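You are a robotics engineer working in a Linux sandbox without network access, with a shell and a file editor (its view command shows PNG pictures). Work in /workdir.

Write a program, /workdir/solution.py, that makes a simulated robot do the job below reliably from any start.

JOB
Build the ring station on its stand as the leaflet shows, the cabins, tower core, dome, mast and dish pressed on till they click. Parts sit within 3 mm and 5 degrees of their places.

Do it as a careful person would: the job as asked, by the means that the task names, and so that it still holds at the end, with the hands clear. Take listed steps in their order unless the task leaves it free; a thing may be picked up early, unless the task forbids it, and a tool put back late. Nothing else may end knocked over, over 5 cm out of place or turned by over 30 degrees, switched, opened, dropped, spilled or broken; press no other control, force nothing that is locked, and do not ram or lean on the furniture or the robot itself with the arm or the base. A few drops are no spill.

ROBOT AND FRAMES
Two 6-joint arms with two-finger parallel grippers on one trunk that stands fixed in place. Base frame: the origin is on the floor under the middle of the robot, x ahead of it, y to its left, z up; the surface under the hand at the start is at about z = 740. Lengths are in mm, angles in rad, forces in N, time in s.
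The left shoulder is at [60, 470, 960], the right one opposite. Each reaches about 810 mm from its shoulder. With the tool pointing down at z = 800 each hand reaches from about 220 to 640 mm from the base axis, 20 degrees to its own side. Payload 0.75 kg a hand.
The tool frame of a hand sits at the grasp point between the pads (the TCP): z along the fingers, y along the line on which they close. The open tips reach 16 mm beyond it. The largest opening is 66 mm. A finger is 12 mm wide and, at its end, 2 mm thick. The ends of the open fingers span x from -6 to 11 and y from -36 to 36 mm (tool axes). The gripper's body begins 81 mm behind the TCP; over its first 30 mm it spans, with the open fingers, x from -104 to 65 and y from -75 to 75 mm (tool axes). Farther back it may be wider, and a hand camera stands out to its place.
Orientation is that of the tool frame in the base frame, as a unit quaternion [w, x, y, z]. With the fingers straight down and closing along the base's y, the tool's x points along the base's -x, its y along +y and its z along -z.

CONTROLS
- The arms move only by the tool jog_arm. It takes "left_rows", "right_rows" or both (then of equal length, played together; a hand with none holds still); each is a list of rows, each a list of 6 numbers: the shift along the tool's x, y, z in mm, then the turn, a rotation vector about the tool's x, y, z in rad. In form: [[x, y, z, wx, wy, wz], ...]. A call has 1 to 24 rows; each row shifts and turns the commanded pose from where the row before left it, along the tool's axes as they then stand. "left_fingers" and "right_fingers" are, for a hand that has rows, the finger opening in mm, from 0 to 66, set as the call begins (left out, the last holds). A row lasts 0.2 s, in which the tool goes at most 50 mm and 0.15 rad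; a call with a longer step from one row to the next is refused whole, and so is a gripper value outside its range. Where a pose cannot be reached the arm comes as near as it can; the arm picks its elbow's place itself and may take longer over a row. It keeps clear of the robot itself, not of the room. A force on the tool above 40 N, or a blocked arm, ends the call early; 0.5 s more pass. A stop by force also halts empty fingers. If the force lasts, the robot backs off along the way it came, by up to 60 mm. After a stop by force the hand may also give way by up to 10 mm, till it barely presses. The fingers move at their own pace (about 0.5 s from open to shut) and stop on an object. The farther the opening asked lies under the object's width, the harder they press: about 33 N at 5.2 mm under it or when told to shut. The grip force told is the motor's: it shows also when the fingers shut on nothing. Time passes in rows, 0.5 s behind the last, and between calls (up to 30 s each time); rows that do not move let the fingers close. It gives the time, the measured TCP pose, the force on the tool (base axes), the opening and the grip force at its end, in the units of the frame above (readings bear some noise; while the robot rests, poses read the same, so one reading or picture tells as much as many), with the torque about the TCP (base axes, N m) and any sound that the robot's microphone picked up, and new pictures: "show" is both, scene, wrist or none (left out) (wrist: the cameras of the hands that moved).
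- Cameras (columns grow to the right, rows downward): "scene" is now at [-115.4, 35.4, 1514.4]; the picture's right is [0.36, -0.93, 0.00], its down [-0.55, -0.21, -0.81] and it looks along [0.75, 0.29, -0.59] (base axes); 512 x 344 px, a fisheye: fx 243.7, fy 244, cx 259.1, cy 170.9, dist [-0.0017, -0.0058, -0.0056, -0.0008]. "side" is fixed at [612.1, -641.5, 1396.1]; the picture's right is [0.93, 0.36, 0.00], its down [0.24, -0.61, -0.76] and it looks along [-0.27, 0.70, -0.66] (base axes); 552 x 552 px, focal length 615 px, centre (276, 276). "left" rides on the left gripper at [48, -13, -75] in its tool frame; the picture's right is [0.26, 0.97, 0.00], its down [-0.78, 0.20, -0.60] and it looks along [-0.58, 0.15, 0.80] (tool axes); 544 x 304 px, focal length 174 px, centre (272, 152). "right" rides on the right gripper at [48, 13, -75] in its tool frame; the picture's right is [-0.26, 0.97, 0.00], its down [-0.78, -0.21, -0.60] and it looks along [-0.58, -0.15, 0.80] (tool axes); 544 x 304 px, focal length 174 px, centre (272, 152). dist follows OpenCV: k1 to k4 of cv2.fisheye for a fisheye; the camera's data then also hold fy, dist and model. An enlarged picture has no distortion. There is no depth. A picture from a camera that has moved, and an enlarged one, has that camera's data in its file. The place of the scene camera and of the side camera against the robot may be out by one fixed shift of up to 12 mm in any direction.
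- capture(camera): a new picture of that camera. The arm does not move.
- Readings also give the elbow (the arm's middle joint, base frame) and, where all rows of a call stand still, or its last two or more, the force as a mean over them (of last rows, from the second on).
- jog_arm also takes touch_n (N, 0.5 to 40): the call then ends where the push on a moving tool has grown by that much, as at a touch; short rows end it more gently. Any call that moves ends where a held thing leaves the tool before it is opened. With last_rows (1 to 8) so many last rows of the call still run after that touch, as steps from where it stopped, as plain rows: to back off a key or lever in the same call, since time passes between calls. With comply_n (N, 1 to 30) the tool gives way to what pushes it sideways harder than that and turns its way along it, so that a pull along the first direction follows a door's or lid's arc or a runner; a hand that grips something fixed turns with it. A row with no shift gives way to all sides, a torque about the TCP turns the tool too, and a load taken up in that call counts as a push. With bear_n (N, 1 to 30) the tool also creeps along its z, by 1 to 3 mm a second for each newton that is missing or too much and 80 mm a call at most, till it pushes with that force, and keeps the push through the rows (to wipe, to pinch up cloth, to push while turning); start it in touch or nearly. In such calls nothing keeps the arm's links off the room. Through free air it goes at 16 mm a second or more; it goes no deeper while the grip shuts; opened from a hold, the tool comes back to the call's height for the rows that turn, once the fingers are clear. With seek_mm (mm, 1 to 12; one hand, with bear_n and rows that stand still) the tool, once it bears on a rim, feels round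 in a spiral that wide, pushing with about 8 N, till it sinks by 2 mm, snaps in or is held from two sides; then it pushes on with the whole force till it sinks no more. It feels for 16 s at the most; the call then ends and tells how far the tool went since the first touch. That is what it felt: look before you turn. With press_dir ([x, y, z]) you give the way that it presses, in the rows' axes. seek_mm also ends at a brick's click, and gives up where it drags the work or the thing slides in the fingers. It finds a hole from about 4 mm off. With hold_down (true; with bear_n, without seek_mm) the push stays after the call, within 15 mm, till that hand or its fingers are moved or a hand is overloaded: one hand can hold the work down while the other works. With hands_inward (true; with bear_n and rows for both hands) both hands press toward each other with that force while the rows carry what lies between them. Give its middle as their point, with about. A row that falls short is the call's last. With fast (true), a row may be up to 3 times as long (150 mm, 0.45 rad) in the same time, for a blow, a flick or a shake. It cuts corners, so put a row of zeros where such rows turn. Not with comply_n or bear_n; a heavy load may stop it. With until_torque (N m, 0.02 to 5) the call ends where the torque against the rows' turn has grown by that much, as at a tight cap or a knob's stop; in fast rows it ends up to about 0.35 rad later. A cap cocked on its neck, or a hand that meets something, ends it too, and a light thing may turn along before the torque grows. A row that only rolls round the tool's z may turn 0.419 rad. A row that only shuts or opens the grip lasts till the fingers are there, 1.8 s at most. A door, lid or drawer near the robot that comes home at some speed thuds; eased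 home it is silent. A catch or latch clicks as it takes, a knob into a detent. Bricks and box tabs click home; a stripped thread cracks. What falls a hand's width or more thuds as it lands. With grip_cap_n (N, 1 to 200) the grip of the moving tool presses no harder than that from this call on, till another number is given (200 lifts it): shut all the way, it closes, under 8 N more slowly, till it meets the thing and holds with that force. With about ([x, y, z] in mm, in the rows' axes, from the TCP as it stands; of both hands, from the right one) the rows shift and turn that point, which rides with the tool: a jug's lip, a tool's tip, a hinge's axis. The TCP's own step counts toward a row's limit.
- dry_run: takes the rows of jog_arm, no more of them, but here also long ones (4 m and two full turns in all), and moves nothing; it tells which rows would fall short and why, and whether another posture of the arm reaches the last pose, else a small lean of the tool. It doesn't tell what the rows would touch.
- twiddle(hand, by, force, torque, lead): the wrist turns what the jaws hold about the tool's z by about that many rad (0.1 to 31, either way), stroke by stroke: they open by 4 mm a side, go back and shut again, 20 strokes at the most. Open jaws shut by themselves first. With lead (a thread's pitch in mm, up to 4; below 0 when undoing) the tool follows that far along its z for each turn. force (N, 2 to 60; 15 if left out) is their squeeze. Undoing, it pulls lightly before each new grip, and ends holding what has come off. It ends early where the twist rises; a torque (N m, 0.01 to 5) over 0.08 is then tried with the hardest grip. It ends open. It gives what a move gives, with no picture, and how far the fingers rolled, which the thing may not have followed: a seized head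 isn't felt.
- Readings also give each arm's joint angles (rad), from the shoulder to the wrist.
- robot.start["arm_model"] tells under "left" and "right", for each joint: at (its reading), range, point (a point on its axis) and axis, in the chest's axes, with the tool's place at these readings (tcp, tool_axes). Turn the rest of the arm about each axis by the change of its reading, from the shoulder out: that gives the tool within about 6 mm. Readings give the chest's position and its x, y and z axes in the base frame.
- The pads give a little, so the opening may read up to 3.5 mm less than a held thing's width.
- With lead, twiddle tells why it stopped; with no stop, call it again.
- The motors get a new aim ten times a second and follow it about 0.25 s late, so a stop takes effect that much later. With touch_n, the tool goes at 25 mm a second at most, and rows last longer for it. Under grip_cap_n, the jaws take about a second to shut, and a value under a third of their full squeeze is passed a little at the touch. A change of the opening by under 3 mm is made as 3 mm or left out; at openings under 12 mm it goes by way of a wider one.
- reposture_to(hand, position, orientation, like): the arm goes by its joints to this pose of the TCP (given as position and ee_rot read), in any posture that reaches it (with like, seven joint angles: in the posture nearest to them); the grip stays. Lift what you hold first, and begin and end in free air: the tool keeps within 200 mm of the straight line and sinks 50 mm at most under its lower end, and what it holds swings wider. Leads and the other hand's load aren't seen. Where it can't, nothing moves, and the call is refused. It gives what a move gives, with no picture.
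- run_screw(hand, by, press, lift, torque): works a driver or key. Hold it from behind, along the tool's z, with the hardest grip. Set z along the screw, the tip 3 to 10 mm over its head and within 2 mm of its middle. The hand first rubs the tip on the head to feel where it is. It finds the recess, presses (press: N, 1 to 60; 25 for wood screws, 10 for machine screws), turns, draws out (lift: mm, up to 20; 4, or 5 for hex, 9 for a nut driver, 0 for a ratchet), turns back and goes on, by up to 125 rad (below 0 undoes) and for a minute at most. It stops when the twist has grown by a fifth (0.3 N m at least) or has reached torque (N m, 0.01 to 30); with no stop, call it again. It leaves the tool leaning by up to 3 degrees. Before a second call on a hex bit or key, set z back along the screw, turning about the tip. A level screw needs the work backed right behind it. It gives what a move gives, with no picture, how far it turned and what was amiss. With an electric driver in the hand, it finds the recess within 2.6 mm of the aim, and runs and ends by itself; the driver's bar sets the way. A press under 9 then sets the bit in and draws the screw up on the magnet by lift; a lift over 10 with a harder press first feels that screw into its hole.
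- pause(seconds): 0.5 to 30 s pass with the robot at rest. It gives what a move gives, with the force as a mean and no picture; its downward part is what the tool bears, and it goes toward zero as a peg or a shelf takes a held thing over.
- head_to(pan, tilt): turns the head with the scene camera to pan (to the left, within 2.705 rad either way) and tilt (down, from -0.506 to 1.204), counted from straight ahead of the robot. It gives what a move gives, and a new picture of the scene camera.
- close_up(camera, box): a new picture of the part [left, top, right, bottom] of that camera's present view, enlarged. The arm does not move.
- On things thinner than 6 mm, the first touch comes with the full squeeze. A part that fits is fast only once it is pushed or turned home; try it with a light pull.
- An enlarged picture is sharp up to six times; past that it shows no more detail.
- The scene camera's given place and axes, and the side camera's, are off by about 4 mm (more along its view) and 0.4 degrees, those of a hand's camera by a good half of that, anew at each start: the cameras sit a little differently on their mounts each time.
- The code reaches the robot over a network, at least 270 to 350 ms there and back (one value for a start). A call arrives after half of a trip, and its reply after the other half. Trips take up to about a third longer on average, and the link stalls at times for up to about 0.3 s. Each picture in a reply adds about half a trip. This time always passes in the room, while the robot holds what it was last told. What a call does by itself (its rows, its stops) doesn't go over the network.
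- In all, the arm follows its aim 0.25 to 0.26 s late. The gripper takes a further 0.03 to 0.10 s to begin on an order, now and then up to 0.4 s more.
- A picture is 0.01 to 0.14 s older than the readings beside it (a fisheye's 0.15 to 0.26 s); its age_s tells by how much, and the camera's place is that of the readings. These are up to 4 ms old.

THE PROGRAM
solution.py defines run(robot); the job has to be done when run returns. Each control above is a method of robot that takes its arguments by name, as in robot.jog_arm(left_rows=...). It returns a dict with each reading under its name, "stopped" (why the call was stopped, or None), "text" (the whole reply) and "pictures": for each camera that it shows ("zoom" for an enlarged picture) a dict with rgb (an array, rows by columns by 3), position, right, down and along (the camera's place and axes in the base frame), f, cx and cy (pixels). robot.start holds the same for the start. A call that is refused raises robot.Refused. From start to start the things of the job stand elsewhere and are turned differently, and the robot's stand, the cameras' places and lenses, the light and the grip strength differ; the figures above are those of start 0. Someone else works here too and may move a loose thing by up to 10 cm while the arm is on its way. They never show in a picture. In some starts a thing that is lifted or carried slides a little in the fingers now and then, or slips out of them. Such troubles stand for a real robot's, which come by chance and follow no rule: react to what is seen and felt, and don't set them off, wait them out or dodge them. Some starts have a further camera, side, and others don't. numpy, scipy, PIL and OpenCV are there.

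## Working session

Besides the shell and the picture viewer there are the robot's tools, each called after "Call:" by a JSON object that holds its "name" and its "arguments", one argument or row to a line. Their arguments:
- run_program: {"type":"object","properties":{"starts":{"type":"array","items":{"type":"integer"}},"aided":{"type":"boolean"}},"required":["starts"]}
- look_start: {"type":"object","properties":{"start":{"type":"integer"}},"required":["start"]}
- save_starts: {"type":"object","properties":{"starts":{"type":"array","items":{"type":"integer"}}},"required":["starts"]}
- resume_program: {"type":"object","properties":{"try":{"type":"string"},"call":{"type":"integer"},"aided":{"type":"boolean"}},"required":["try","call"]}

Start 0 reads:
time_s: 0.0
left_position: [341.5, 87.0, 968.1]
left_ee_rot: [-0.004, 0.002, 1.0, 0.006]
left_wrist_force: [0.4, 0.9, 0.3]
left_wrist_torque: [0.0, 0.06, -0.03]
left_opening: 66.0
left_gripper_force: 0.1
left_joint angles: [0.937, 0.438, 0.0, 1.262, 0.0, 1.457, 0.932]
left_elbow: [166.8, 324.1, 1206.1]
right_position: [326.8, -131.1, 1043.1]
right_ee_rot: [-0.006, -0.003, 1.0, -0.005]
right_wrist_force: [-0.7, -1.0, 0.3]
right_wrist_torque: [-0.03, -0.01, 0.0]
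right_opening: 66.0
right_gripper_force: 0.1
right_joint angles: [0.902, 0.258, 0.0, 1.285, 0.003, 1.613, 0.897]
right_elbow: [142.9, -365.0, 1234.9]
chest position: [-0.0, 0.0, 960.0]
chest axes: [[1.0, 0.0, 0.0], [0.0, 1.0, 0.0], [0.0, 0.0, 1.0]]
head pan, tilt: [0.368, 0.63]
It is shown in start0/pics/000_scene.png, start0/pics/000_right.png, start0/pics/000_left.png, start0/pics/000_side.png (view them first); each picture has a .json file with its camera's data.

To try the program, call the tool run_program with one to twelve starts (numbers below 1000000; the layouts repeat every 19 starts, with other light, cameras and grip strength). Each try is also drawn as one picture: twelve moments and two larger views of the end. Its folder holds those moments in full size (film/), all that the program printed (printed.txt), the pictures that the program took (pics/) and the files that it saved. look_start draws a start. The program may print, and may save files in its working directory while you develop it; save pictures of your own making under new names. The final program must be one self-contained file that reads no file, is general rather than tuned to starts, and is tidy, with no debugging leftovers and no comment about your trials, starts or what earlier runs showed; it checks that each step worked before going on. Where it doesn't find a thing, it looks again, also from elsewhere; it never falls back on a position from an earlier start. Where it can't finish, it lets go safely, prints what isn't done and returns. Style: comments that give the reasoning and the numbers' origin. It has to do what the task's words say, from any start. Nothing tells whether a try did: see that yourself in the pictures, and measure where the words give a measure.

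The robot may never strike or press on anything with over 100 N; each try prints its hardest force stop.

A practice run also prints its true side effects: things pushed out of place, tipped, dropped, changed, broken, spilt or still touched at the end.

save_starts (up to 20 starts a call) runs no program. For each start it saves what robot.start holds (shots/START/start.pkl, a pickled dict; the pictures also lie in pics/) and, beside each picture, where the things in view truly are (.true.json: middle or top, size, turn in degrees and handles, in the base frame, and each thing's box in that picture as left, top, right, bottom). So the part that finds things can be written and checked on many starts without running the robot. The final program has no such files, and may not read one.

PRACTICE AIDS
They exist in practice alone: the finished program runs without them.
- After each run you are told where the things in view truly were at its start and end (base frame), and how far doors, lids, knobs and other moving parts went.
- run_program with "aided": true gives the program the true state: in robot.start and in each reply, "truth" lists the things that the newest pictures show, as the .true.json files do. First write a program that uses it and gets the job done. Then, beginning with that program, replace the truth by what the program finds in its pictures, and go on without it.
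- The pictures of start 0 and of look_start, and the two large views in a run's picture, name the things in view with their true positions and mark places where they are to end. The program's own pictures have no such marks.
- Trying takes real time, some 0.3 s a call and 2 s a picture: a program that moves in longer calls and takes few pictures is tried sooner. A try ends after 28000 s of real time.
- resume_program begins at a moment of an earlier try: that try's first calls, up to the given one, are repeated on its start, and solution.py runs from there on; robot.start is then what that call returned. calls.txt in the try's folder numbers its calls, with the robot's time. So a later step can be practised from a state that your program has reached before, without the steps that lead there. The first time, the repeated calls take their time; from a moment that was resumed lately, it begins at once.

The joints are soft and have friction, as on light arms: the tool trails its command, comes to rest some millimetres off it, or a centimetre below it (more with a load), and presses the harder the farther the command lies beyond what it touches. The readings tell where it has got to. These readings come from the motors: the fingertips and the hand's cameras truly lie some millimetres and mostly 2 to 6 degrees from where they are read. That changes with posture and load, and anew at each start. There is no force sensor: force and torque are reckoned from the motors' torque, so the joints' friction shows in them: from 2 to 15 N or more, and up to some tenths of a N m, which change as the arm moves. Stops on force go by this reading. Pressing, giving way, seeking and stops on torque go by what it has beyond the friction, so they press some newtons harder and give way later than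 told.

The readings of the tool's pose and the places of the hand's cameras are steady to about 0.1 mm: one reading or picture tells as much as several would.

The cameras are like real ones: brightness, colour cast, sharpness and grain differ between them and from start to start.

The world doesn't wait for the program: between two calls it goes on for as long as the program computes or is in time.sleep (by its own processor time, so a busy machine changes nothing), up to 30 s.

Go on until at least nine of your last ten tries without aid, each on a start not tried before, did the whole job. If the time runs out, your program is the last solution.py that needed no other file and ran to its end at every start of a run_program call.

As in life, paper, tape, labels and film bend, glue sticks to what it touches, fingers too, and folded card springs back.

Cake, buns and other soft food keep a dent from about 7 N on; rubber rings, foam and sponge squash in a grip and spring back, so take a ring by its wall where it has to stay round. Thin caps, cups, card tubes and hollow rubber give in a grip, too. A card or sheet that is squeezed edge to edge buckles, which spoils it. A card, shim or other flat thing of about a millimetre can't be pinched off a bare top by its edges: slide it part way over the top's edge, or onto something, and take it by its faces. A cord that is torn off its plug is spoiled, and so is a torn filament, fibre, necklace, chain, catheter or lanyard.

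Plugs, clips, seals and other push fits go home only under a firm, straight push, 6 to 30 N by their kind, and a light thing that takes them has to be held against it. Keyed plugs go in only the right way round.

```bash
cd /workdir; ls -laR . | head -50; cat start0/pics/*.json; nproc; free -g; python3 -c "import cv2, scipy, numpy; print(cv2.__version__, scipy.__version__, numpy.__version__)"
```

```text
.:
total 16
drwxr-xr-x  4 agent agent 4096 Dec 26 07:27 .
drwxr-xr-x 22 root  root  4096 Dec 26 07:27 ..
drwxr-xr-x  2 agent agent 4096 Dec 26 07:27 pics
drwxr-xr-x  3 agent agent 4096 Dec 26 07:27 start0

./pics:
total 8
drwxr-xr-x 2 agent agent 4096 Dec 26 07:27 .
drwxr-xr-x 4 agent agent 4096 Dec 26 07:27 ..

./start0:
total 12
drwxr-xr-x 3 agent agent 4096 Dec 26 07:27 .
drwxr-xr-x 4 agent agent 4096 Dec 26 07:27 ..
drwxr-xr-x 2 agent agent 4096 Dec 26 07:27 pics

./start0/pics:
total 1280
drwxr-xr-x 2 agent agent   4096 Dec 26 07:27 .
drwxr-xr-x 3 agent agent   4096 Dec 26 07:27 ..
-rw-r--r-- 1 agent agent    195 Jan  1  1970 000_left.json
-rw-r--r-- 1 agent agent 279638 Jan  1  1970 000_left.png
-rw-r--r-- 1 agent agent    198 Jan  1  1970 000_right.json
-rw-r--r-- 1 agent agent 245988 Jan  1  1970 000_right.png
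-rw-r--r-- 1 agent agent    275 Jan  1  1970 000_scene.json
-rw-r--r-- 1 agent agent 258621 Jan  1  1970 000_scene.png
-rw-r--r-- 1 agent agent    195 Jan  1  1970 000_side.json
-rw-r--r-- 1 agent agent 488792 Jan  1  1970 000_side.png
{"position": [293.8, 73.6, 1042.7], "right": [-0.2516, 0.9678, 0.0146], "down": [0.7818, 0.1943, 0.5924], "along": [0.5704, 0.1605, -0.8054], "f": 174.2, "cx": 272.0, "cy": 152.0, "age_s": 0.021}{"position": [279.7, -117.9, 1118.5], "right": [0.2517, 0.9677, -0.0127], "down": [0.7833, -0.196, 0.5899], "along": [0.5684, -0.1584, -0.8073], "f": 174.2, "cx": 272.0, "cy": 152.0, "age_s": 0.037}{"position": [-115.4, 35.4, 1514.4], "right": [0.3606, -0.9327, 0.0], "down": [-0.5493, -0.2124, -0.8082], "along": [0.7538, 0.2914, -0.5889], "f": 243.7, "cx": 259.1, "cy": 170.9, "fy": 244.0, "dist": [-0.0017, -0.0058, -0.0056, -0.0008], "model": "fisheye", "age_s": 0.189}{"position": [612.1, -641.5, 1396.1], "right": [0.9329, 0.3602, 0.0], "down": [0.2362, -0.6116, -0.7551], "along": [-0.272, 0.7044, -0.6556], "f": 614.8, "cx": 276.0, "cy": 276.0, "age_s": 0.097}2
               total        used        free      shared  buff/cache   available
Mem:               3           0           3           0           0           3
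Swap:              0           0           0
4.12.0 1.16.1 2.3.5
```

View /workdir/start0/pics/000_scene.png

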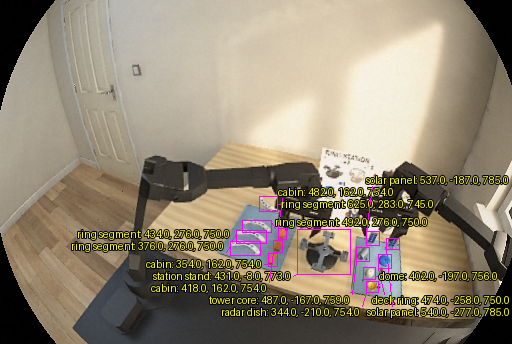

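View /workdir/start0/pics/000_side.png

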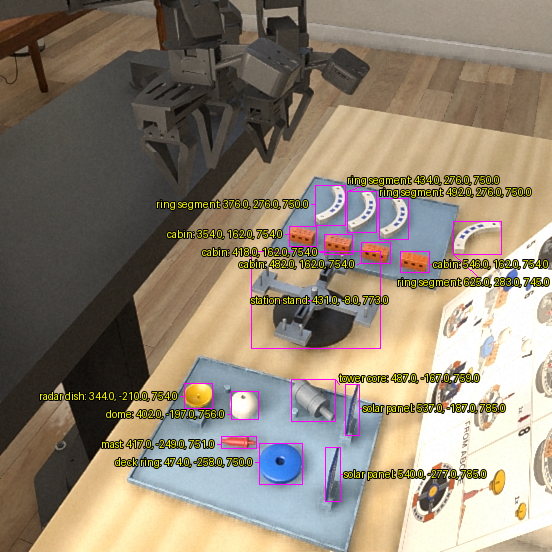

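View /workdir/start0/pics/000_left.png

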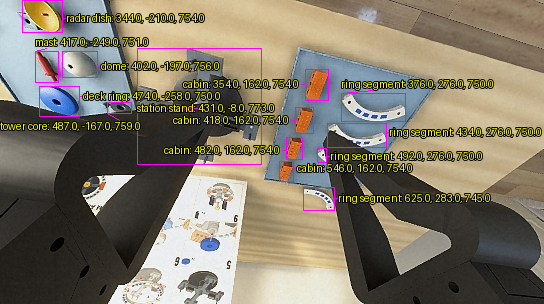

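View /workdir/start0/pics/000_right.png

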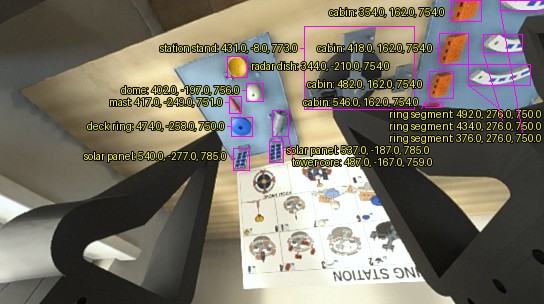

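Call:
{"name": "save_starts", "arguments": {
  "starts": [0,1,2,3,4,5,6,7,8,9]
}}

```text
shots/0: start.pkl, pics/000_scene.true.json, pics/000_right.true.json, pics/000_left.true.json, pics/000_side.true.json
shots/1: start.pkl, pics/000_scene.true.json, pics/000_right.true.json, pics/000_left.true.json, pics/000_side.true.json
shots/2: start.pkl, pics/000_scene.true.json, pics/000_right.true.json, pics/000_left.true.json, pics/000_side.true.json
shots/3: start.pkl, pics/000_scene.true.json, pics/000_right.true.json, pics/000_left.true.json, pics/000_side.true.json
shots/4: start.pkl, pics/000_scene.true.json, pics/000_right.true.json, pics/000_left.true.json, pics/000_side.true.json
shots/5: start.pkl, pics/000_scene.true.json, pics/000_right.true.json, pics/000_left.true.json, pics/000_side.true.json
shots/6: start.pkl, pics/000_scene.true.json, pics/000_right.true.json, pics/000_left.true.json, pics/000_side.true.json
shots/7: start.pkl, pics/000_scene.true.json, pics/000_right.true.json, pics/000_left.true.json, pics/000_side.true.json
shots/8: start.pkl, pics/000_scene.true.json, pics/000_right.true.json, pics/000_left.true.json, pics/000_side.true.json
shots/9: start.pkl, pics/000_scene.true.json, pics/000_right.true.json, pics/000_left.true.json, pics/000_side.true.json
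```

```bash
cd /workdir; ls -R shots/0; cat shots/0/pics/000_side.true.json; echo; python3 -c "
import pickle
d=pickle.load(open('shots/0/start.pkl','rb'))
for k,v in d.items():
    if k=='pictures':
        for c,p in v.items(): print(c,{a:(b.shape if hasattr(b,'shape') and a=='rgb' else b) for a,b in p.items()})
    else: print(k,v)
"
```

```text
shots/0:
pics
start.pkl

shots/0/pics:
000_left.json
000_left.png
000_left.true.json
000_right.json
000_right.png
000_right.true.json
000_scene.json
000_scene.png
000_scene.true.json
000_side.json
000_side.png
000_side.true.json
{"time_s": 0.0, "things": [{"name": "station stand", "centre": [431.0, -8.0, 773.0], "size": [182.0, 182.0, 67.0], "yaw": 87.0, "tilt": 0, "foot_top_z": [740.0, 807.0], "box": [251, 251, 380, 348]}, {"name": "ring segment", "centre": [625.0, 283.0, 745.0], "size": [113.0, 32.0, 10.0], "yaw": 60.0, "tilt": 0, "foot_top_z": [740.0, 750.0], "box": [453, 221, 501, 254]}, {"name": "cabin", "centre": [546.0, 162.0, 754.0], "size": [20.0, 42.0, 18.0], "yaw": -90.0, "tilt": 0, "foot_top_z": [745.0, 763.0], "box": [400, 251, 429, 272]}, {"name": "ring segment", "centre": [492.0, 276.0, 750.0], "size": [113.0, 32.0, 10.0], "yaw": -90.0, "tilt": 0, "foot_top_z": [745.0, 755.0], "box": [379, 198, 408, 239]}, {"name": "cabin", "centre": [482.0, 162.0, 754.0], "size": [20.0, 42.0, 18.0], "yaw": -90.0, "tilt": 0, "foot_top_z": [745.0, 763.0], "box": [361, 242, 390, 263]}, {"name": "ring segment", "centre": [434.0, 276.0, 750.0], "size": [113.0, 32.0, 10.0], "yaw": -90.0, "tilt": 0, "foot_top_z": [745.0, 755.0], "box": [347, 191, 376, 232]}, {"name": "cabin", "centre": [418.0, 162.0, 754.0], "size": [20.0, 42.0, 18.0], "yaw": -90.0, "tilt": 0, "foot_top_z": [745.0, 763.0], "box": [324, 234, 352, 254]}, {"name": "ring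 segment", "centre": [376.0, 276.0, 750.0], "size": [113.0, 32.0, 10.0], "yaw": -90.0, "tilt": 0, "foot_top_z": [745.0, 755.0], "box": [315, 185, 345, 225]}, {"name": "cabin", "centre": [354.0, 162.0, 754.0], "size": [20.0, 42.0, 18.0], "yaw": -90.0, "tilt": 0, "foot_top_z": [745.0, 763.0], "box": [289, 226, 316, 246]}, {"name": "deck ring", "centre": [474.0, -258.0, 750.0], "size": [50.0, 50.0, 10.0], "yaw": -21.0, "tilt": 0, "foot_top_z": [745.0, 755.0], "box": [259, 443, 302, 484]}, {"name": "solar panel", "centre": [537.0, -187.0, 785.0], "size": [32.0, 3.0, 76.0], "yaw": -88.0, "tilt": 2, "foot_top_z": [747.0, 823.0], "box": [345, 384, 359, 435]}, {"name": "solar panel", "centre": [540.0, -277.0, 785.0], "size": [32.0, 3.0, 76.0], "yaw": -88.0, "tilt": 2, "foot_top_z": [747.0, 823.0], "box": [325, 447, 340, 501]}, {"name": "tower core", "centre": [487.0, -167.0, 759.0], "size": [28.0, 28.0, 63.0], "yaw": -118.0, "tilt": 90, "foot_top_z": [742.0, 776.0], "box": [291, 379, 335, 421]}, {"name": "dome", "centre": [402.0, -197.0, 756.0], "size": [34.0, 34.0, 23.0], "yaw": 81.0, "tilt": 0, "foot_top_z": [745.0, 768.0], "box": [231, 391, 258, 419]}, {"name": "mast", "centre": [417.0, -249.0, 751.0], "size": [14.0, 14.0, 42.0], "yaw": -97.0, "tilt": 96, "foot_top_z": [740.0, 761.0], "box": [221, 436, 256, 448]}, {"name": "radar dish", "centre": [344.0, -210.0, 754.0], "size": [36.0, 36.0, 18.0], "yaw": -17.0, "tilt": 0, "foot_top_z": [745.0, 763.0], "box": [184, 383, 212, 408]}]}
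stopped None
text time_s: 0.0
left_position: [341.5, 87.0, 968.1]
left_ee_rot: [-0.004, 0.002, 1.0, 0.006]
left_wrist_force: [0.4, 0.9, 0.3]
left_wrist_torque: [0.0, 0.06, -0.03]
left_opening: 66.0
left_gripper_force: 0.1
left_joint angles: [0.937, 0.438, 0.0, 1.262, 0.0, 1.457, 0.932]
left_elbow: [166.8, 324.1, 1206.1]
right_position: [326.8, -131.1, 1043.1]
right_ee_rot: [-0.006, -0.003, 1.0, -0.005]
right_wrist_force: [-0.7, -1.0, 0.3]
right_wrist_torque: [-0.03, -0.01, 0.0]
right_opening: 66.0
right_gripper_force: 0.1
right_joint angles: [0.902, 0.258, 0.0, 1.285, 0.003, 1.613, 0.897]
right_elbow: [142.9, -365.0, 1234.9]
chest position: [-0.0, 0.0, 960.0]
chest axes: [[1.0, 0.0, 0.0], [0.0, 1.0, 0.0], [0.0, 0.0, 1.0]]
head pan, tilt: [0.368, 0.63]
time_s 0.0
left_position [341.5, 87.0, 968.1]
left_ee_rot [-0.004, 0.002, 1.0, 0.006]
left_wrist_force [0.4, 0.9, 0.3]
left_wrist_torque [0.0, 0.06, -0.03]
left_opening 66.0
left_gripper_force 0.1
left_joint angles [0.937, 0.438, 0.0, 1.262, 0.0, 1.457, 0.932]
left_elbow [166.8, 324.1, 1206.1]
right_position [326.8, -131.1, 1043.1]
right_ee_rot [-0.006, -0.003, 1.0, -0.005]
right_wrist_force [-0.7, -1.0, 0.3]
right_wrist_torque [-0.03, -0.01, 0.0]
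right_opening 66.0
right_gripper_force 0.1
right_joint angles [0.902, 0.258, 0.0, 1.285, 0.003, 1.613, 0.897]
right_elbow [142.9, -365.0, 1234.9]
chest position [-0.0, 0.0, 960.0]
chest axes [[1.0, 0.0, 0.0], [0.0, 1.0, 0.0], [0.0, 0.0, 1.0]]
head pan, tilt [0.368, 0.63]
scene {'position': array([-115.4,   35.4, 1514.4]), 'right': array([ 0.3606, -0.9327,  0.    ]), 'down': array([-0.5493, -0.2124, -0.8082]), 'along': array([ 0.7538,  0.2914, -0.5889]), 'f': 243.7, 'cx': 259.1, 'cy': 170.9, 'fy': 244.0, 'dist': array([-0.0017, -0.0058, -0.0056, -0.0008]), 'model': 'fisheye', 'age_s': 0.189, 'rgb': (344, 512, 3)}
right {'position': array([ 279.7, -117.9, 1118.5]), 'right': array([ 0.2517,  0.9677, -0.0127]), 'down': array([ 0.7833, -0.196 ,  0.5899]), 'along': array([ 0.5684, -0.1584, -0.8073]), 'f': 174.2, 'cx': 272.0, 'cy': 152.0, 'age_s': 0.037, 'rgb': (304, 544, 3)}
left {'position': array([ 293.8,   73.6, 1042.7]), 'right': array([-0.2516,  0.9678,  0.0146]), 'down': array([0.7818, 0.1943, 0.5924]), 'along': array([ 0.5704,  0.1605, -0.8054]), 'f': 174.2, 'cx': 272.0, 'cy': 152.0, 'age_s': 0.021, 'rgb': (304, 544, 3)}
side {'position': array([ 612.1, -641.5, 1396.1]), 'right': array([0.9329, 0.3602, 0.    ]), 'down': array([ 0.2362, -0.6116, -0.7551]), 'along': array([-0.272 ,  0.7044, -0.6556]), 'f': 614.8, 'cx': 276.0, 'cy': 276.0, 'age_s': 0.097, 'rgb': (552, 552, 3)}
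arm_model {'left': {'at': [0.93689, 0.4379, 0.0, 1.26222, 0.00035, 1.45787, 0.93218], 'range': [[-3.05433, 3.05433], [-1.81514, 1.22173], [0.0, 0.0], [0.03491, 3.10669], [-3.05433, 3.05433], [-1.8326, 2.19911], [-3.05433, 3.05433]], 'point': [[60.0, 470.0, -48.0], [60.0, 470.0, 0.0], [60.0, 470.0, 0.0], [167.3, 324.1, 246.5], [284.7, 164.3, 220.7], [343.5, 84.3, 207.8], [342.4, 85.7, 103.1]], 'axis': [[0.0, 0.0, -1.0], [0.8058, 0.5923, 0.0], [0.0, 0.0, 0.0], [0.8058, 0.5923, 0.0], [-0.5873, 0.799, 0.1288], [0.8057, 0.5923, -0.0003], [0.0098, -0.0129, 0.9999]], 'slides': [False, False, False, False, False, False, False], 'tcp': [341.6, 86.9, 8.1], 'tool_axes': [[-1.0, 0.0038, 0.0091], [0.004, 0.9999, 0.0129], [-0.0091, 0.0129, -0.9999]]}, 'right': {'at': [0.90234, 0.25901, 0.0, 1.28474, 0.00332, 1.61321, 0.89658], 'range': [[-3.05433, 3.05433], [-1.81514, 1.22173], [0.0, 0.0], [0.03491, 3.10669], [-3.05433, 3.05433], [-1.8326, 2.19911], [-3.05433, 3.05433]], 'point': [[60.0, -470.0, -48.1], [60.0, -470.0, 0.0], [60.0, -470.0, 0.0], [143.3, -364.5, 274.7], [267.2, -207.6, 280.1], [329.2, -129.2, 282.8], [327.9, -130.2, 178.1]], 'axis': [[0.0, 0.0, 1.0], [-0.7848, 0.6198, 0.0], [0.0, 0.0, 0.0], [-0.7848, 0.6198, 0.0], [0.6196, 0.7845, 0.027], [-0.7848, 0.6197, 0.0033], [-0.0122, -0.0101, -0.9999]], 'slides': [False, False, False, False, False, False, False], 'tcp': [326.8, -131.2, 83.1], 'tool_axes': [[-0.9999, -0.005, 0.0114], [-0.0051, 0.9999, -0.01], [-0.0114, -0.0101, -0.9999]]}}
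```

```bash
cd /workdir; cat > solution.py <<'EOF'
import numpy as np
def run(robot):
    print(robot.start.keys())
    # move hands apart
    r=robot.jog_arm(left_rows=[[10,40,-10,0,0,0]]*6, right_rows=[[10,-40,0,0,0,0]]*6, show="none")
    print(r["text"])
    r=robot.head_to(pan=0.0, tilt=0.75)
    print(r["text"])
    r=robot.close_up(camera="scene", box=[206,110,306,200])
    print(r["text"])
    r=robot.close_up(camera="scene", box=[216,190,296,260])
    r=robot.close_up(camera="side", box=[250,240,390,350])
    r=robot.close_up(camera="side", box=[180,370,280,460])
    r=robot.close_up(camera="side", box=[270,370,370,460])
    r=robot.close_up(camera="side", box=[250,430,350,520])
    r=robot.close_up(camera="side", box=[290,180,390,270])
    print({k:(v if k!='rgb' else v.shape) for k,v in r["pictures"]["zoom"].items()})
EOF
```

```text
(no output)
```

Call:
{"name": "run_program", "arguments": {
  "starts": [0],
  "aided": true
}}

```text
start 0: the program ran to its end; ended at 7 s after 9 calls; force stops 0; side effects: none; picture: runs/002_start0/film.png
truly, at the start (base frame, mm): station stand middle [431.0, -8.0, 773.0], turned 87.0 degrees; ring segment middle [625.0, 283.0, 745.0], turned 60.0 degrees; cabin middle [546.0, 162.0, 754.0], turned -90.0 degrees; ring segment middle [492.0, 276.0, 750.0], turned -90.0 degrees; cabin middle [482.0, 162.0, 754.0], turned -90.0 degrees; ring segment middle [434.0, 276.0, 750.0], turned -90.0 degrees; cabin middle [418.0, 162.0, 754.0], turned -90.0 degrees; ring segment middle [376.0, 276.0, 750.0], turned -90.0 degrees; cabin middle [354.0, 162.0, 754.0], turned -90.0 degrees; deck ring middle [474.0, -258.0, 750.0], turned -21.0 degrees; solar panel middle [537.0, -187.0, 785.0], turned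 -88.0 degrees; solar panel middle [540.0, -277.0, 785.0], turned -88.0 degrees; tower core middle [487.0, -167.0, 759.0], turned -118.0 degrees; dome middle [402.0, -197.0, 756.0], turned 81.0 degrees; mast middle [417.0, -249.0, 751.0], turned -97.0 degrees; radar dish middle [344.0, -210.0, 754.0], turned -17.0 degrees
truly, at the end (base frame, mm): station stand middle [431.0, -8.0, 773.0], turned 87.0 degrees; ring segment middle [625.0, 283.0, 745.0], turned 60.0 degrees; cabin middle [546.0, 162.0, 754.0], turned -90.0 degrees; ring segment middle [492.0, 276.0, 750.0], turned -90.0 degrees; cabin middle [482.0, 162.0, 754.0], turned -90.0 degrees; ring segment middle [434.0, 276.0, 750.0], turned -90.0 degrees; cabin middle [418.0, 162.0, 754.0], turned -90.0 degrees; ring segment middle [376.0, 276.0, 750.0], turned -90.0 degrees; cabin middle [354.0, 162.0, 754.0], turned -90.0 degrees; deck ring middle [474.0, -258.0, 750.0], turned -21.0 degrees; solar panel middle [537.0, -187.0, 785.0], turned -88.0 degrees; solar panel middle [540.0, -277.0, 785.0], turned -88.0 degrees; tower core middle [487.0, -167.0, 759.0], turned -118.0 degrees; dome middle [402.0, -197.0, 756.0], turned 81.0 degrees; mast middle [417.0, -249.0, 751.0], turned -97.0 degrees; radar dish middle [344.0, -210.0, 754.0], turned -17.0 degrees
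dict_keys(['stopped', 'text', 'time_s', 'left_position', 'left_ee_rot', 'left_wrist_force', 'left_wrist_torque', 'left_opening', 'left_gripper_force', 'left_joint angles', 'left_elbow', 'right_position', 'right_ee_rot', 'right_wrist_force', 'right_wrist_torque', 'right_opening', 'right_gripper_force', 'right_joint angles', 'right_elbow', 'chest position', 'chest axes', 'head pan, tilt', 'truth', 'pictures', 'arm_model'])
time_s: 1.9
left_position: [284.0, 323.7, 1031.3]
left_ee_rot: [-0.003, 0.001, 1.0, 0.003]
left_wrist_force: [4.7, -4.5, 1.4]
left_wrist_torque: [-0.18, -0.15, 0.05]
left_opening: 66.0
left_gripper_force: 0.0
left_joint angles: [0.579, -0.29, 0.0, 1.972, -0.002, 1.468, 0.578]
left_elbow: [36.1, 486.0, 1265.0]
right_position: [272.4, -370.7, 1045.6]
right_ee_rot: [-0.004, -0.002, 1.0, -0.001]
right_wrist_force: [5.5, 2.5, 0.9]
right_wrist_torque: [0.07, -0.26, 0.0]
right_opening: 66.0
right_gripper_force: 0.0
right_joint angles: [0.436, -0.405, 0.0, 2.023, 0.002, 1.532, 0.431]
right_elbow: [2.0, -497.0, 1259.0]
left joints allow a turn about the tool's z of: [3.491, -2.443]
right joints allow a turn about the tool's z of: [2.618, -3.491]
chest position: [-0.0, 0.0, 960.0]
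chest axes: [[1.0, 0.0, 0.0], [0.0, 1.0, 0.0], [0.0, 0.0, 1.0]]
head pan, tilt: [0.368, 0.63]
time_s: 3.5
left_position: [283.2, 324.0, 1031.0]
left_ee_rot: [-0.003, 0.001, 1.0, 0.004]
left_wrist_force: [5.8, -4.3, 0.6]
left_wrist_torque: [-0.13, -0.15, 0.03]
left_opening: 66.0
left_gripper_force: 0.1
left_joint angles: [0.579, -0.291, 0.0, 1.976, -0.002, 1.47, 0.578]
left_elbow: [35.9, 485.8, 1264.1]
right_position: [271.9, -370.8, 1045.2]
right_ee_rot: [-0.005, -0.002, 1.0, -0.001]
right_wrist_force: [5.7, 2.9, 1.9]
right_wrist_torque: [0.06, -0.25, -0.02]
right_opening: 66.0
right_gripper_force: 0.1
right_joint angles: [0.435, -0.407, 0.0, 2.025, 0.002, 1.532, 0.431]
right_elbow: [2.0, -497.0, 1259.0]
chest position: [-0.0, 0.0, 960.0]
chest axes: [[1.0, 0.0, 0.0], [0.0, 1.0, 0.0], [0.0, 0.0, 1.0]]
head pan, tilt: [0.0, 0.752]
4.94 times; it has an f, cx and cy of its own
{'position': array([ 612.1, -641.5, 1396.1]), 'right': array([0.9329, 0.3602, 0.    ]), 'down': array([ 0.2362, -0.6116, -0.7551]), 'along': array([-0.272 ,  0.7044, -0.6556]), 'f': 3393.5, 'cx': -77.3, 'cy': 557.5, 'age_s': 0.075, 'rgb': (552, 552, 3)}
```

```bash
cd /workdir; ls -R runs/002_start0; cat runs/002_start0/calls.txt
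```

```text
runs/002_start0:
calls.txt
film
film.png
pics
printed.txt
solution.py

runs/002_start0/film:
00_0s.png
01_0s.png
02_0s.png
03_3s.png
04_3s.png
05_3s.png
06_3s.png
07_3s.png
08_3s.png
09_7s.png
10_7s.png
11_7s.png

runs/002_start0/pics:
000_left.json
000_left.png
000_right.json
000_right.png
000_scene.json
000_scene.png
000_side.json
000_side.png
002_scene.json
002_scene.png
003_zoom.json
003_zoom.png
004_zoom.json
004_zoom.png
005_zoom.json
005_zoom.png
006_zoom.json
006_zoom.png
007_zoom.json
007_zoom.png
008_zoom.json
008_zoom.png
009_zoom.json
009_zoom.png
1 1.9 s jog_arm
2 3.5 s head_to
3 4.0 s close_up
4 4.5 s close_up
5 4.9 s close_up
6 5.4 s close_up
7 5.9 s close_up
8 6.3 s close_up
9 6.8 s close_up
```

View /workdir/runs/002_start0/pics/002_scene.png

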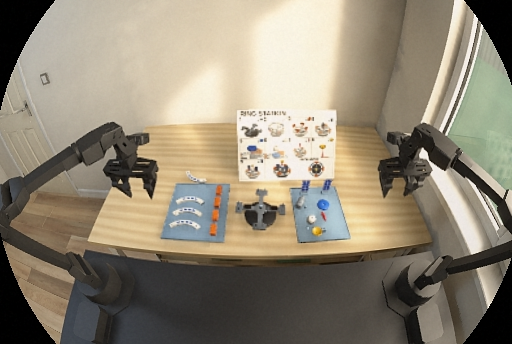

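View /workdir/runs/002_start0/pics/003_zoom.png

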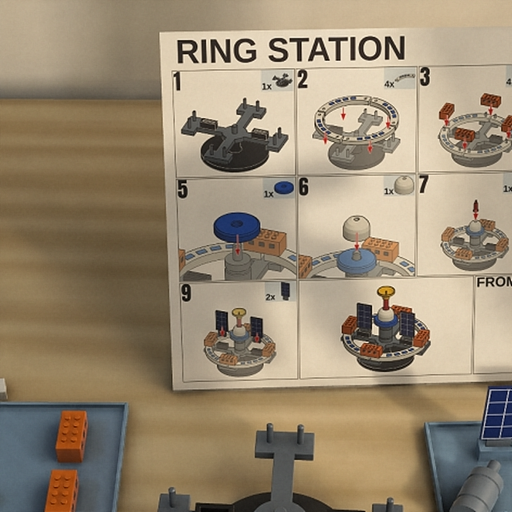

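View /workdir/runs/002_start0/pics/005_zoom.png

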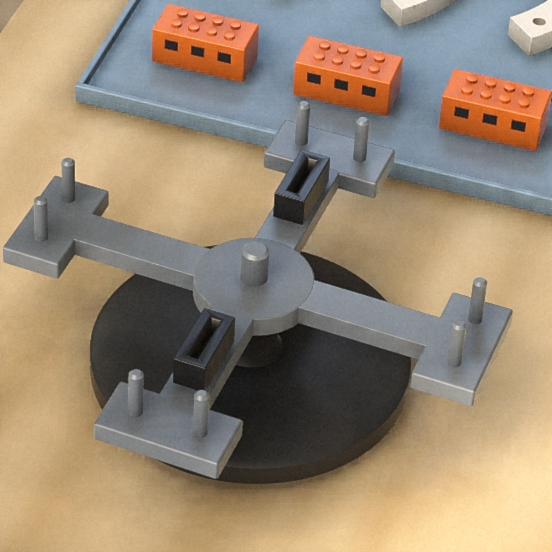

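View /workdir/runs/002_start0/film.png

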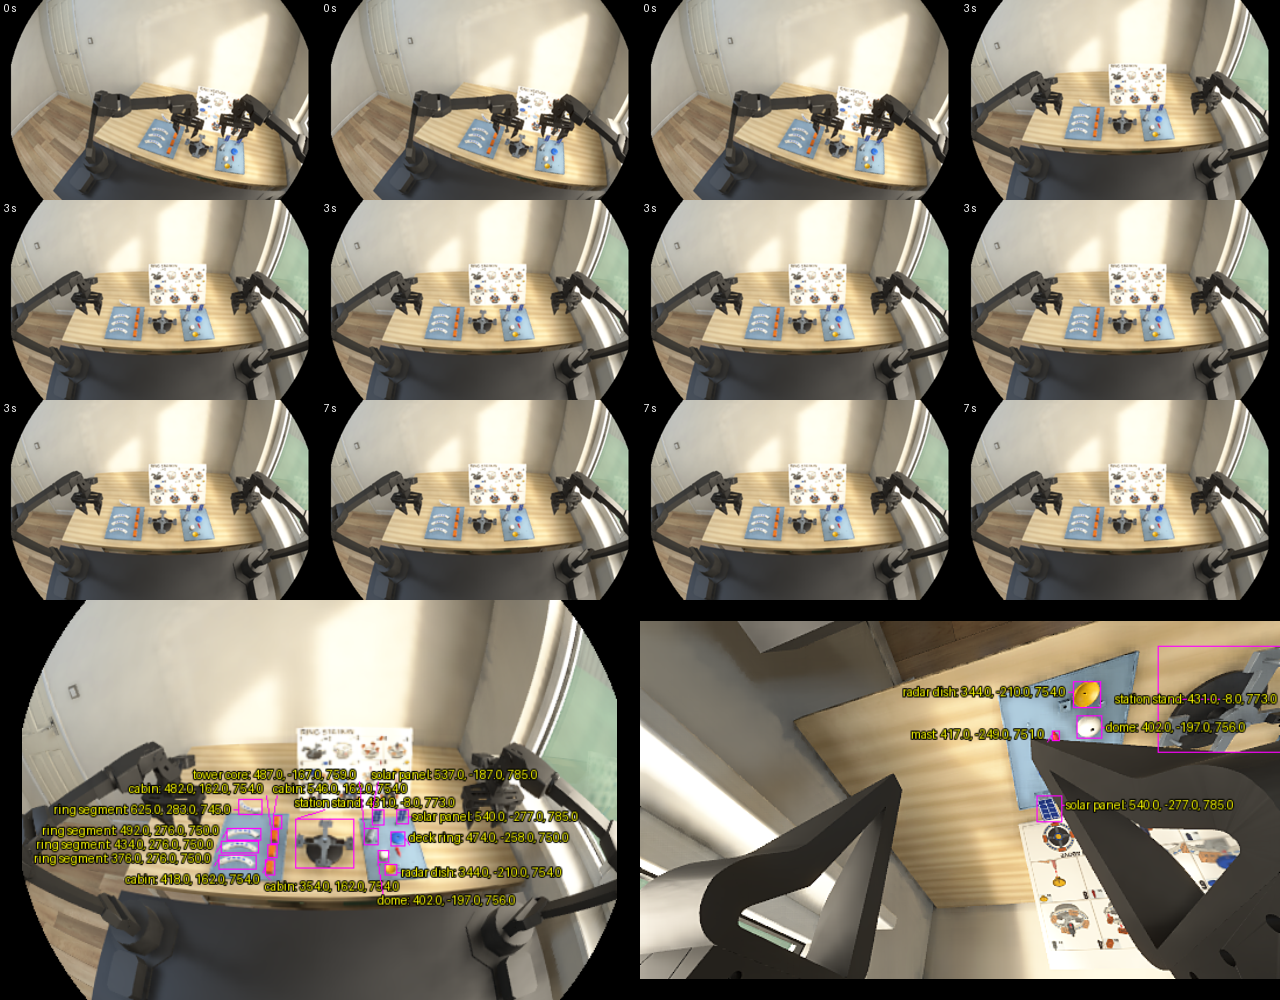

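```bash
cd /workdir; cat > mont.py <<'EOF'
import sys, cv2, numpy as np
def mont(files,out,cols=2,size=None):
    ims=[cv2.imread(f) if isinstance(f,str) else f for f in files]
    if size: ims=[cv2.resize(i,None,fx=size/max(i.shape[:2]),fy=size/max(i.shape[:2]),interpolation=cv2.INTER_AREA) for i in ims]
    h=max(i.shape[0] for i in ims); w=max(i.shape[1] for i in ims)
    rows=(len(ims)+cols-1)//cols
    M=np.zeros((rows*h,cols*w,3),np.uint8)
    for k,i in enumerate(ims):
        M[(k//cols)*h:(k//cols)*h+i.shape[0],(k%cols)*w:(k%cols)*w+i.shape[1]]=i
    cv2.imwrite(out,M)
if __name__=="__main__":
    mont(sys.argv[4:],sys.argv[1],int(sys.argv[2]),int(sys.argv[3]) or None)
EOF
P=runs/002_start0/pics; python3 mont.py /tmp/m.png 2 0 $P/006_zoom.png $P/007_zoom.png $P/008_zoom.png $P/009_zoom.png
```

```text
(no output)
```

View /tmp/m.png

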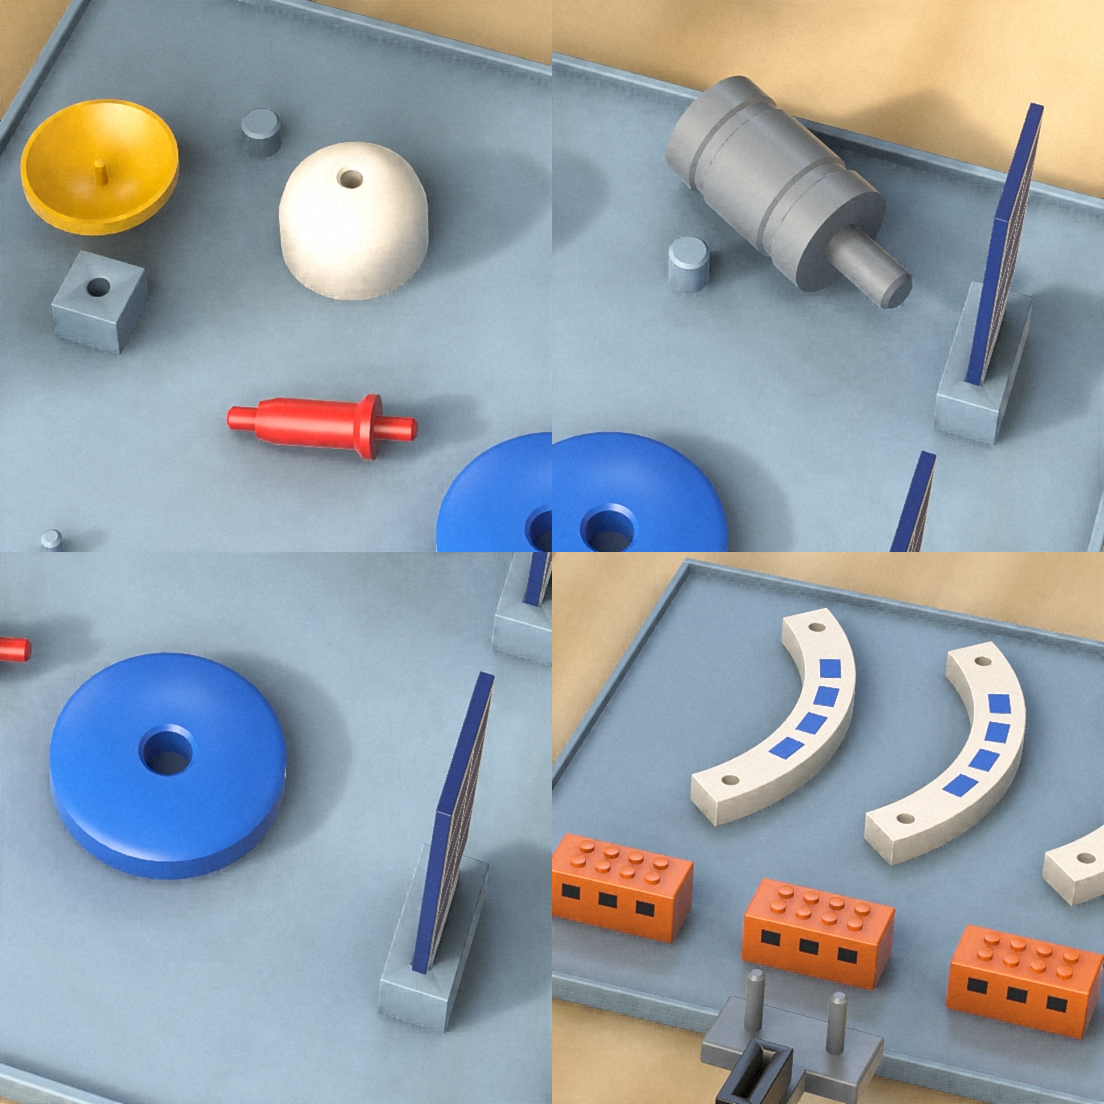

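```bash
cd /workdir; cat > showtruth.py <<'EOF'
import json,glob,sys
def truth(s):
    T={}
    for f in sorted(glob.glob(f'shots/{s}/pics/*.true.json')):
        for t in json.load(open(f))['things']:
            T[(t['name'],tuple(t['centre']))]=t
    return [T[k] for k in sorted(T)]
if __name__=="__main__":
  for s in sys.argv[1:]:
    print('start',s, len(glob.glob(f'shots/{s}/pics/*side.png')))
    last=None; line=''
    for t in truth(s):
        if t['name']!=last: line+=('\n' if t['name'] in('ring segment','cabin','deck ring','solar panel','station stand') else '')+'  '+t['name'][:9]+':'
        last=t['name']
        line+=' (%d %d %d y%d t%d)'%(*t['centre'],t['yaw'],t['tilt'])
    print(line[1:])
EOF
python3 showtruth.py 0 1 2 3 4 5 6 7 8 9
cat > solution.py <<'EOF'
import numpy as np
def run(robot):
    r=robot.jog_arm(left_rows=[[10,40,-10,0,0,0]]*6, right_rows=[[10,-40,0,0,0,0]]*6, show="none")
    r=robot.head_to(pan=0.0, tilt=0.75)
    r=robot.close_up(camera="scene", box=[235,105,290,160])
    r=robot.close_up(camera="scene", box=[285,105,340,160])
    r=robot.close_up(camera="scene", box=[235,135,290,190])
    r=robot.close_up(camera="scene", box=[285,135,340,190])
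    print(r["text"])
    print(robot.start["truth"][:2])
EOF
```

```text
start 0 1
  cabin: (354 162 754 y-90 t0) (418 162 754 y-90 t0) (482 162 754 y-90 t0) (546 162 754 y-90 t0)
  deck ring: (474 -258 750 y-21 t0)  dome: (402 -197 756 y81 t0)  mast: (417 -249 751 y-97 t96)  radar dis: (344 -210 754 y-17 t0)
  ring segm: (376 276 750 y-90 t0) (434 276 750 y-90 t0) (492 276 750 y-90 t0) (625 283 745 y60 t0)
  solar pan: (537 -187 785 y-88 t2) (540 -277 785 y-88 t2)
  station s: (431 -8 773 y87 t0)  tower cor: (487 -167 759 y-118 t90)
start 1 1
  cabin: (343 165 754 y-87 t0) (407 168 754 y-87 t0) (470 184 754 y172 t0) (535 174 754 y-87 t0)
  deck ring: (478 -290 750 y88 t0)  dome: (417 -217 756 y64 t0)  mast: (354 -180 751 y171 t96)  radar dis: (340 -316 754 y-173 t0)
  ring segm: (331 290 750 y54 t0) (419 283 750 y-87 t0) (477 285 750 y-87 t0) (622 231 745 y-81 t0)
  solar pan: (546 -285 785 y-90 t2) (546 -195 785 y-90 t2)
  station s: (433 -14 773 y-100 t0)  tower cor: (378 -162 759 y-106 t90)
start 2 1
  cabin: (383 129 754 y-10 t0) (458 145 754 y95 t0) (524 127 754 y-90 t0) (588 127 754 y-90 t0)
  deck ring: (515 -299 750 y138 t0)  dome: (431 -216 756 y-93 t0)  mast: (449 -329 751 y-76 t96)  radar dis: (393 -337 754 y-8 t0)
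  ring segm: (418 240 750 y-90 t0) (476 241 750 y-90 t0) (534 241 750 y-90 t0) (665 270 745 y109 t0)
  solar pan: (591 -329 785 y-93 t2) (596 -239 785 y-93 t2)
  station s: (506 -56 773 y-89 t0)  tower cor: (501 -207 759 y-123 t90)
start 3 1
  cabin: (304 162 754 y-90 t0) (368 162 754 y-90 t0) (432 162 754 y-90 t0) (496 162 754 y-90 t0)
  deck ring: (420 -273 750 y-73 t0)  dome: (300 -340 756 y-66 t0)  mast: (418 -217 751 y-139 t96)  radar dis: (355 -272 754 y-73 t0)
  ring segm: (307 314 750 y49 t0) (384 276 750 y-90 t0) (464 290 750 y-72 t0) (578 302 745 y-76 t0)
  solar pan: (491 -205 785 y-87 t2) (496 -295 785 y-87 t2)
  station s: (368 -16 773 y78 t0)  tower cor: (383 -185 759 y61 t90)
start 4 1
  cabin: (292 15 754 y-92 t0) (349 32 754 y-47 t0) (420 11 754 y-92 t0) (484 9 754 y-92 t0)
  deck ring: (412 -433 750 y-90 t0)  dome: (356 -338 756 y3 t0)  mast: (360 -378 751 y152 t96)  radar dis: (312 -479 754 y80 t0)
  ring segm: (302 142 750 y102 t0) (376 127 750 y-92 t0) (434 125 750 y-92 t0) (590 152 745 y-79 t0)
  solar pan: (486 -437 785 y-90 t2) (487 -347 785 y-90 t2)
  station s: (402 -166 773 y171 t0)  tower cor: (444 -365 759 y-23 t90)
start 5 1
  cabin: (326 15 754 y175 t0) (421 -6 754 y-78 t0) (482 12 754 y-90 t0) (530 35 754 y-6 t0)
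  deck ring: (448 -418 750 y-137 t0)  dome: (401 -338 756 y-17 t0)  mast: (319 -287 746 y96 t96)  radar dis: (345 -477 754 y-149 t0)
  ring segm: (376 126 750 y-90 t0) (434 126 750 y-90 t0) (492 126 750 y-90 t0) (662 128 745 y22 t0)
  solar pan: (543 -444 785 y-90 t2) (543 -354 785 y-90 t2)
  station s: (526 -150 773 y89 t0)  tower cor: (506 -330 759 y-30 t90)
start 6 1
  cabin: (354 112 754 y-90 t0) (418 112 754 y-90 t0) (475 96 754 y79 t0) (546 112 754 y-90 t0)
  deck ring: (472 -332 750 y-90 t0)  dome: (400 -248 756 y-9 t0)  mast: (564 -173 746 y88 t96)  radar dis: (347 -326 754 y91 t0)
  ring segm: (376 226 750 y-90 t0) (434 226 750 y-90 t0) (492 226 750 y-90 t0) (550 226 750 y-90 t0)
  solar pan: (546 -335 785 y-90 t2) (546 -245 785 y-90 t2)
  station s: (420 -66 773 y-179 t0)  tower cor: (481 -210 759 y-18 t90)
start 7 1
  cabin: (404 112 754 y-90 t0) (505 92 754 y-93 t0) (556 175 754 y-131 t0) (596 112 754 y-90 t0)
  deck ring: (541 -303 750 y-73 t0)  dome: (435 -210 756 y72 t0)  mast: (620 -182 751 y130 t69)  radar dis: (360 -266 749 y-156 t0)
  ring segm: (426 226 750 y-90 t0) (484 226 750 y-90 t0) (581 256 750 y21 t0) (714 265 745 y50 t0)
  solar pan: (596 -335 785 y-90 t2) (596 -245 785 y-90 t2)
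  station s: (497 -64 773 y172 t0)  tower cor: (548 -232 760 y22 t89)
start 8 1
  cabin: (277 136 754 y11 t0) (368 112 754 y-90 t0) (432 112 754 y-90 t0) (496 112 754 y-90 t0)
  deck ring: (413 -337 750 y-88 t0)  dome: (356 -303 756 y-90 t0)  mast: (307 -376 751 y-134 t96)  radar dis: (441 -258 754 y-27 t0)
  ring segm: (326 226 750 y-90 t0) (384 226 750 y-90 t0) (442 226 750 y-90 t0) (610 261 745 y-104 t0)
  solar pan: (483 -247 785 y-88 t2) (487 -337 785 y-88 t2)
  station s: (398 -57 773 y-97 t0)  tower cor: (371 -245 759 y15 t90)
start 9 1
  cabin: (276 198 754 y-165 t0) (361 128 754 y-91 t0) (425 127 754 y-91 t0) (489 126 754 y-91 t0)
  deck ring: (433 -330 750 y-116 t0)  dome: (371 -224 756 y138 t0)  mast: (316 -221 751 y-13 t96)  radar dis: (308 -344 754 y180 t0)
  ring segm: (357 347 745 y169 t0) (379 242 750 y-91 t0) (437 241 750 y-91 t0) (634 172 745 y103 t0)
  solar pan: (496 -335 785 y-90 t2) (496 -245 785 y-90 t2)
  station s: (423 -66 773 y-10 t0)  tower cor: (450 -236 759 y157 t90)
```

Call:
{"name": "run_program", "arguments": {
  "starts": [0],
  "aided": true
}}

```text
start 0: the program ran to its end; ended at 6 s after 6 calls; force stops 0; side effects: none; picture: runs/003_start0/film.png
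truly, at the start (base frame, mm): station stand middle [431.0, -8.0, 773.0], turned 87.0 degrees; ring segment middle [625.0, 283.0, 745.0], turned 60.0 degrees; cabin middle [546.0, 162.0, 754.0], turned -90.0 degrees; ring segment middle [492.0, 276.0, 750.0], turned -90.0 degrees; cabin middle [482.0, 162.0, 754.0], turned -90.0 degrees; ring segment middle [434.0, 276.0, 750.0], turned -90.0 degrees; cabin middle [418.0, 162.0, 754.0], turned -90.0 degrees; ring segment middle [376.0, 276.0, 750.0], turned -90.0 degrees; cabin middle [354.0, 162.0, 754.0], turned -90.0 degrees; deck ring middle [474.0, -258.0, 750.0], turned -21.0 degrees; solar panel middle [537.0, -187.0, 785.0], turned -88.0 degrees; solar panel middle [540.0, -277.0, 785.0], turned -88.0 degrees; tower core middle [487.0, -167.0, 759.0], turned -118.0 degrees; dome middle [402.0, -197.0, 756.0], turned 81.0 degrees; mast middle [417.0, -249.0, 751.0], turned -97.0 degrees; radar dish middle [344.0, -210.0, 754.0], turned -17.0 degrees
truly, at the end (base frame, mm): station stand middle [431.0, -8.0, 773.0], turned 87.0 degrees; ring segment middle [625.0, 283.0, 745.0], turned 60.0 degrees; cabin middle [546.0, 162.0, 754.0], turned -90.0 degrees; ring segment middle [492.0, 276.0, 750.0], turned -90.0 degrees; cabin middle [482.0, 162.0, 754.0], turned -90.0 degrees; ring segment middle [434.0, 276.0, 750.0], turned -90.0 degrees; cabin middle [418.0, 162.0, 754.0], turned -90.0 degrees; ring segment middle [376.0, 276.0, 750.0], turned -90.0 degrees; cabin middle [354.0, 162.0, 754.0], turned -90.0 degrees; deck ring middle [474.0, -258.0, 750.0], turned -21.0 degrees; solar panel middle [537.0, -187.0, 785.0], turned -88.0 degrees; solar panel middle [540.0, -277.0, 785.0], turned -88.0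 degrees; tower core middle [487.0, -167.0, 759.0], turned -118.0 degrees; dome middle [402.0, -197.0, 756.0], turned 81.0 degrees; mast middle [417.0, -249.0, 751.0], turned -97.0 degrees; radar dish middle [344.0, -210.0, 754.0], turned -17.0 degrees
7.84 times; it has an f, cx and cy of its own
[{'name': 'station stand', 'centre': [431.0, -8.0, 773.0], 'size': [182.0, 182.0, 67.0], 'yaw': 87.0, 'tilt': 0, 'foot_top_z': [740.0, 807.0]}, {'name': 'ring segment', 'centre': [625.0, 283.0, 745.0], 'size': [113.0, 32.0, 10.0], 'yaw': 60.0, 'tilt': 0, 'foot_top_z': [740.0, 750.0]}]
```

```bash
cd /workdir; P=runs/003_start0/pics; python3 mont.py /tmp/m.png 2 0 $P/003_zoom.png $P/004_zoom.png $P/005_zoom.png $P/006_zoom.png
```

```text
(no output)
```

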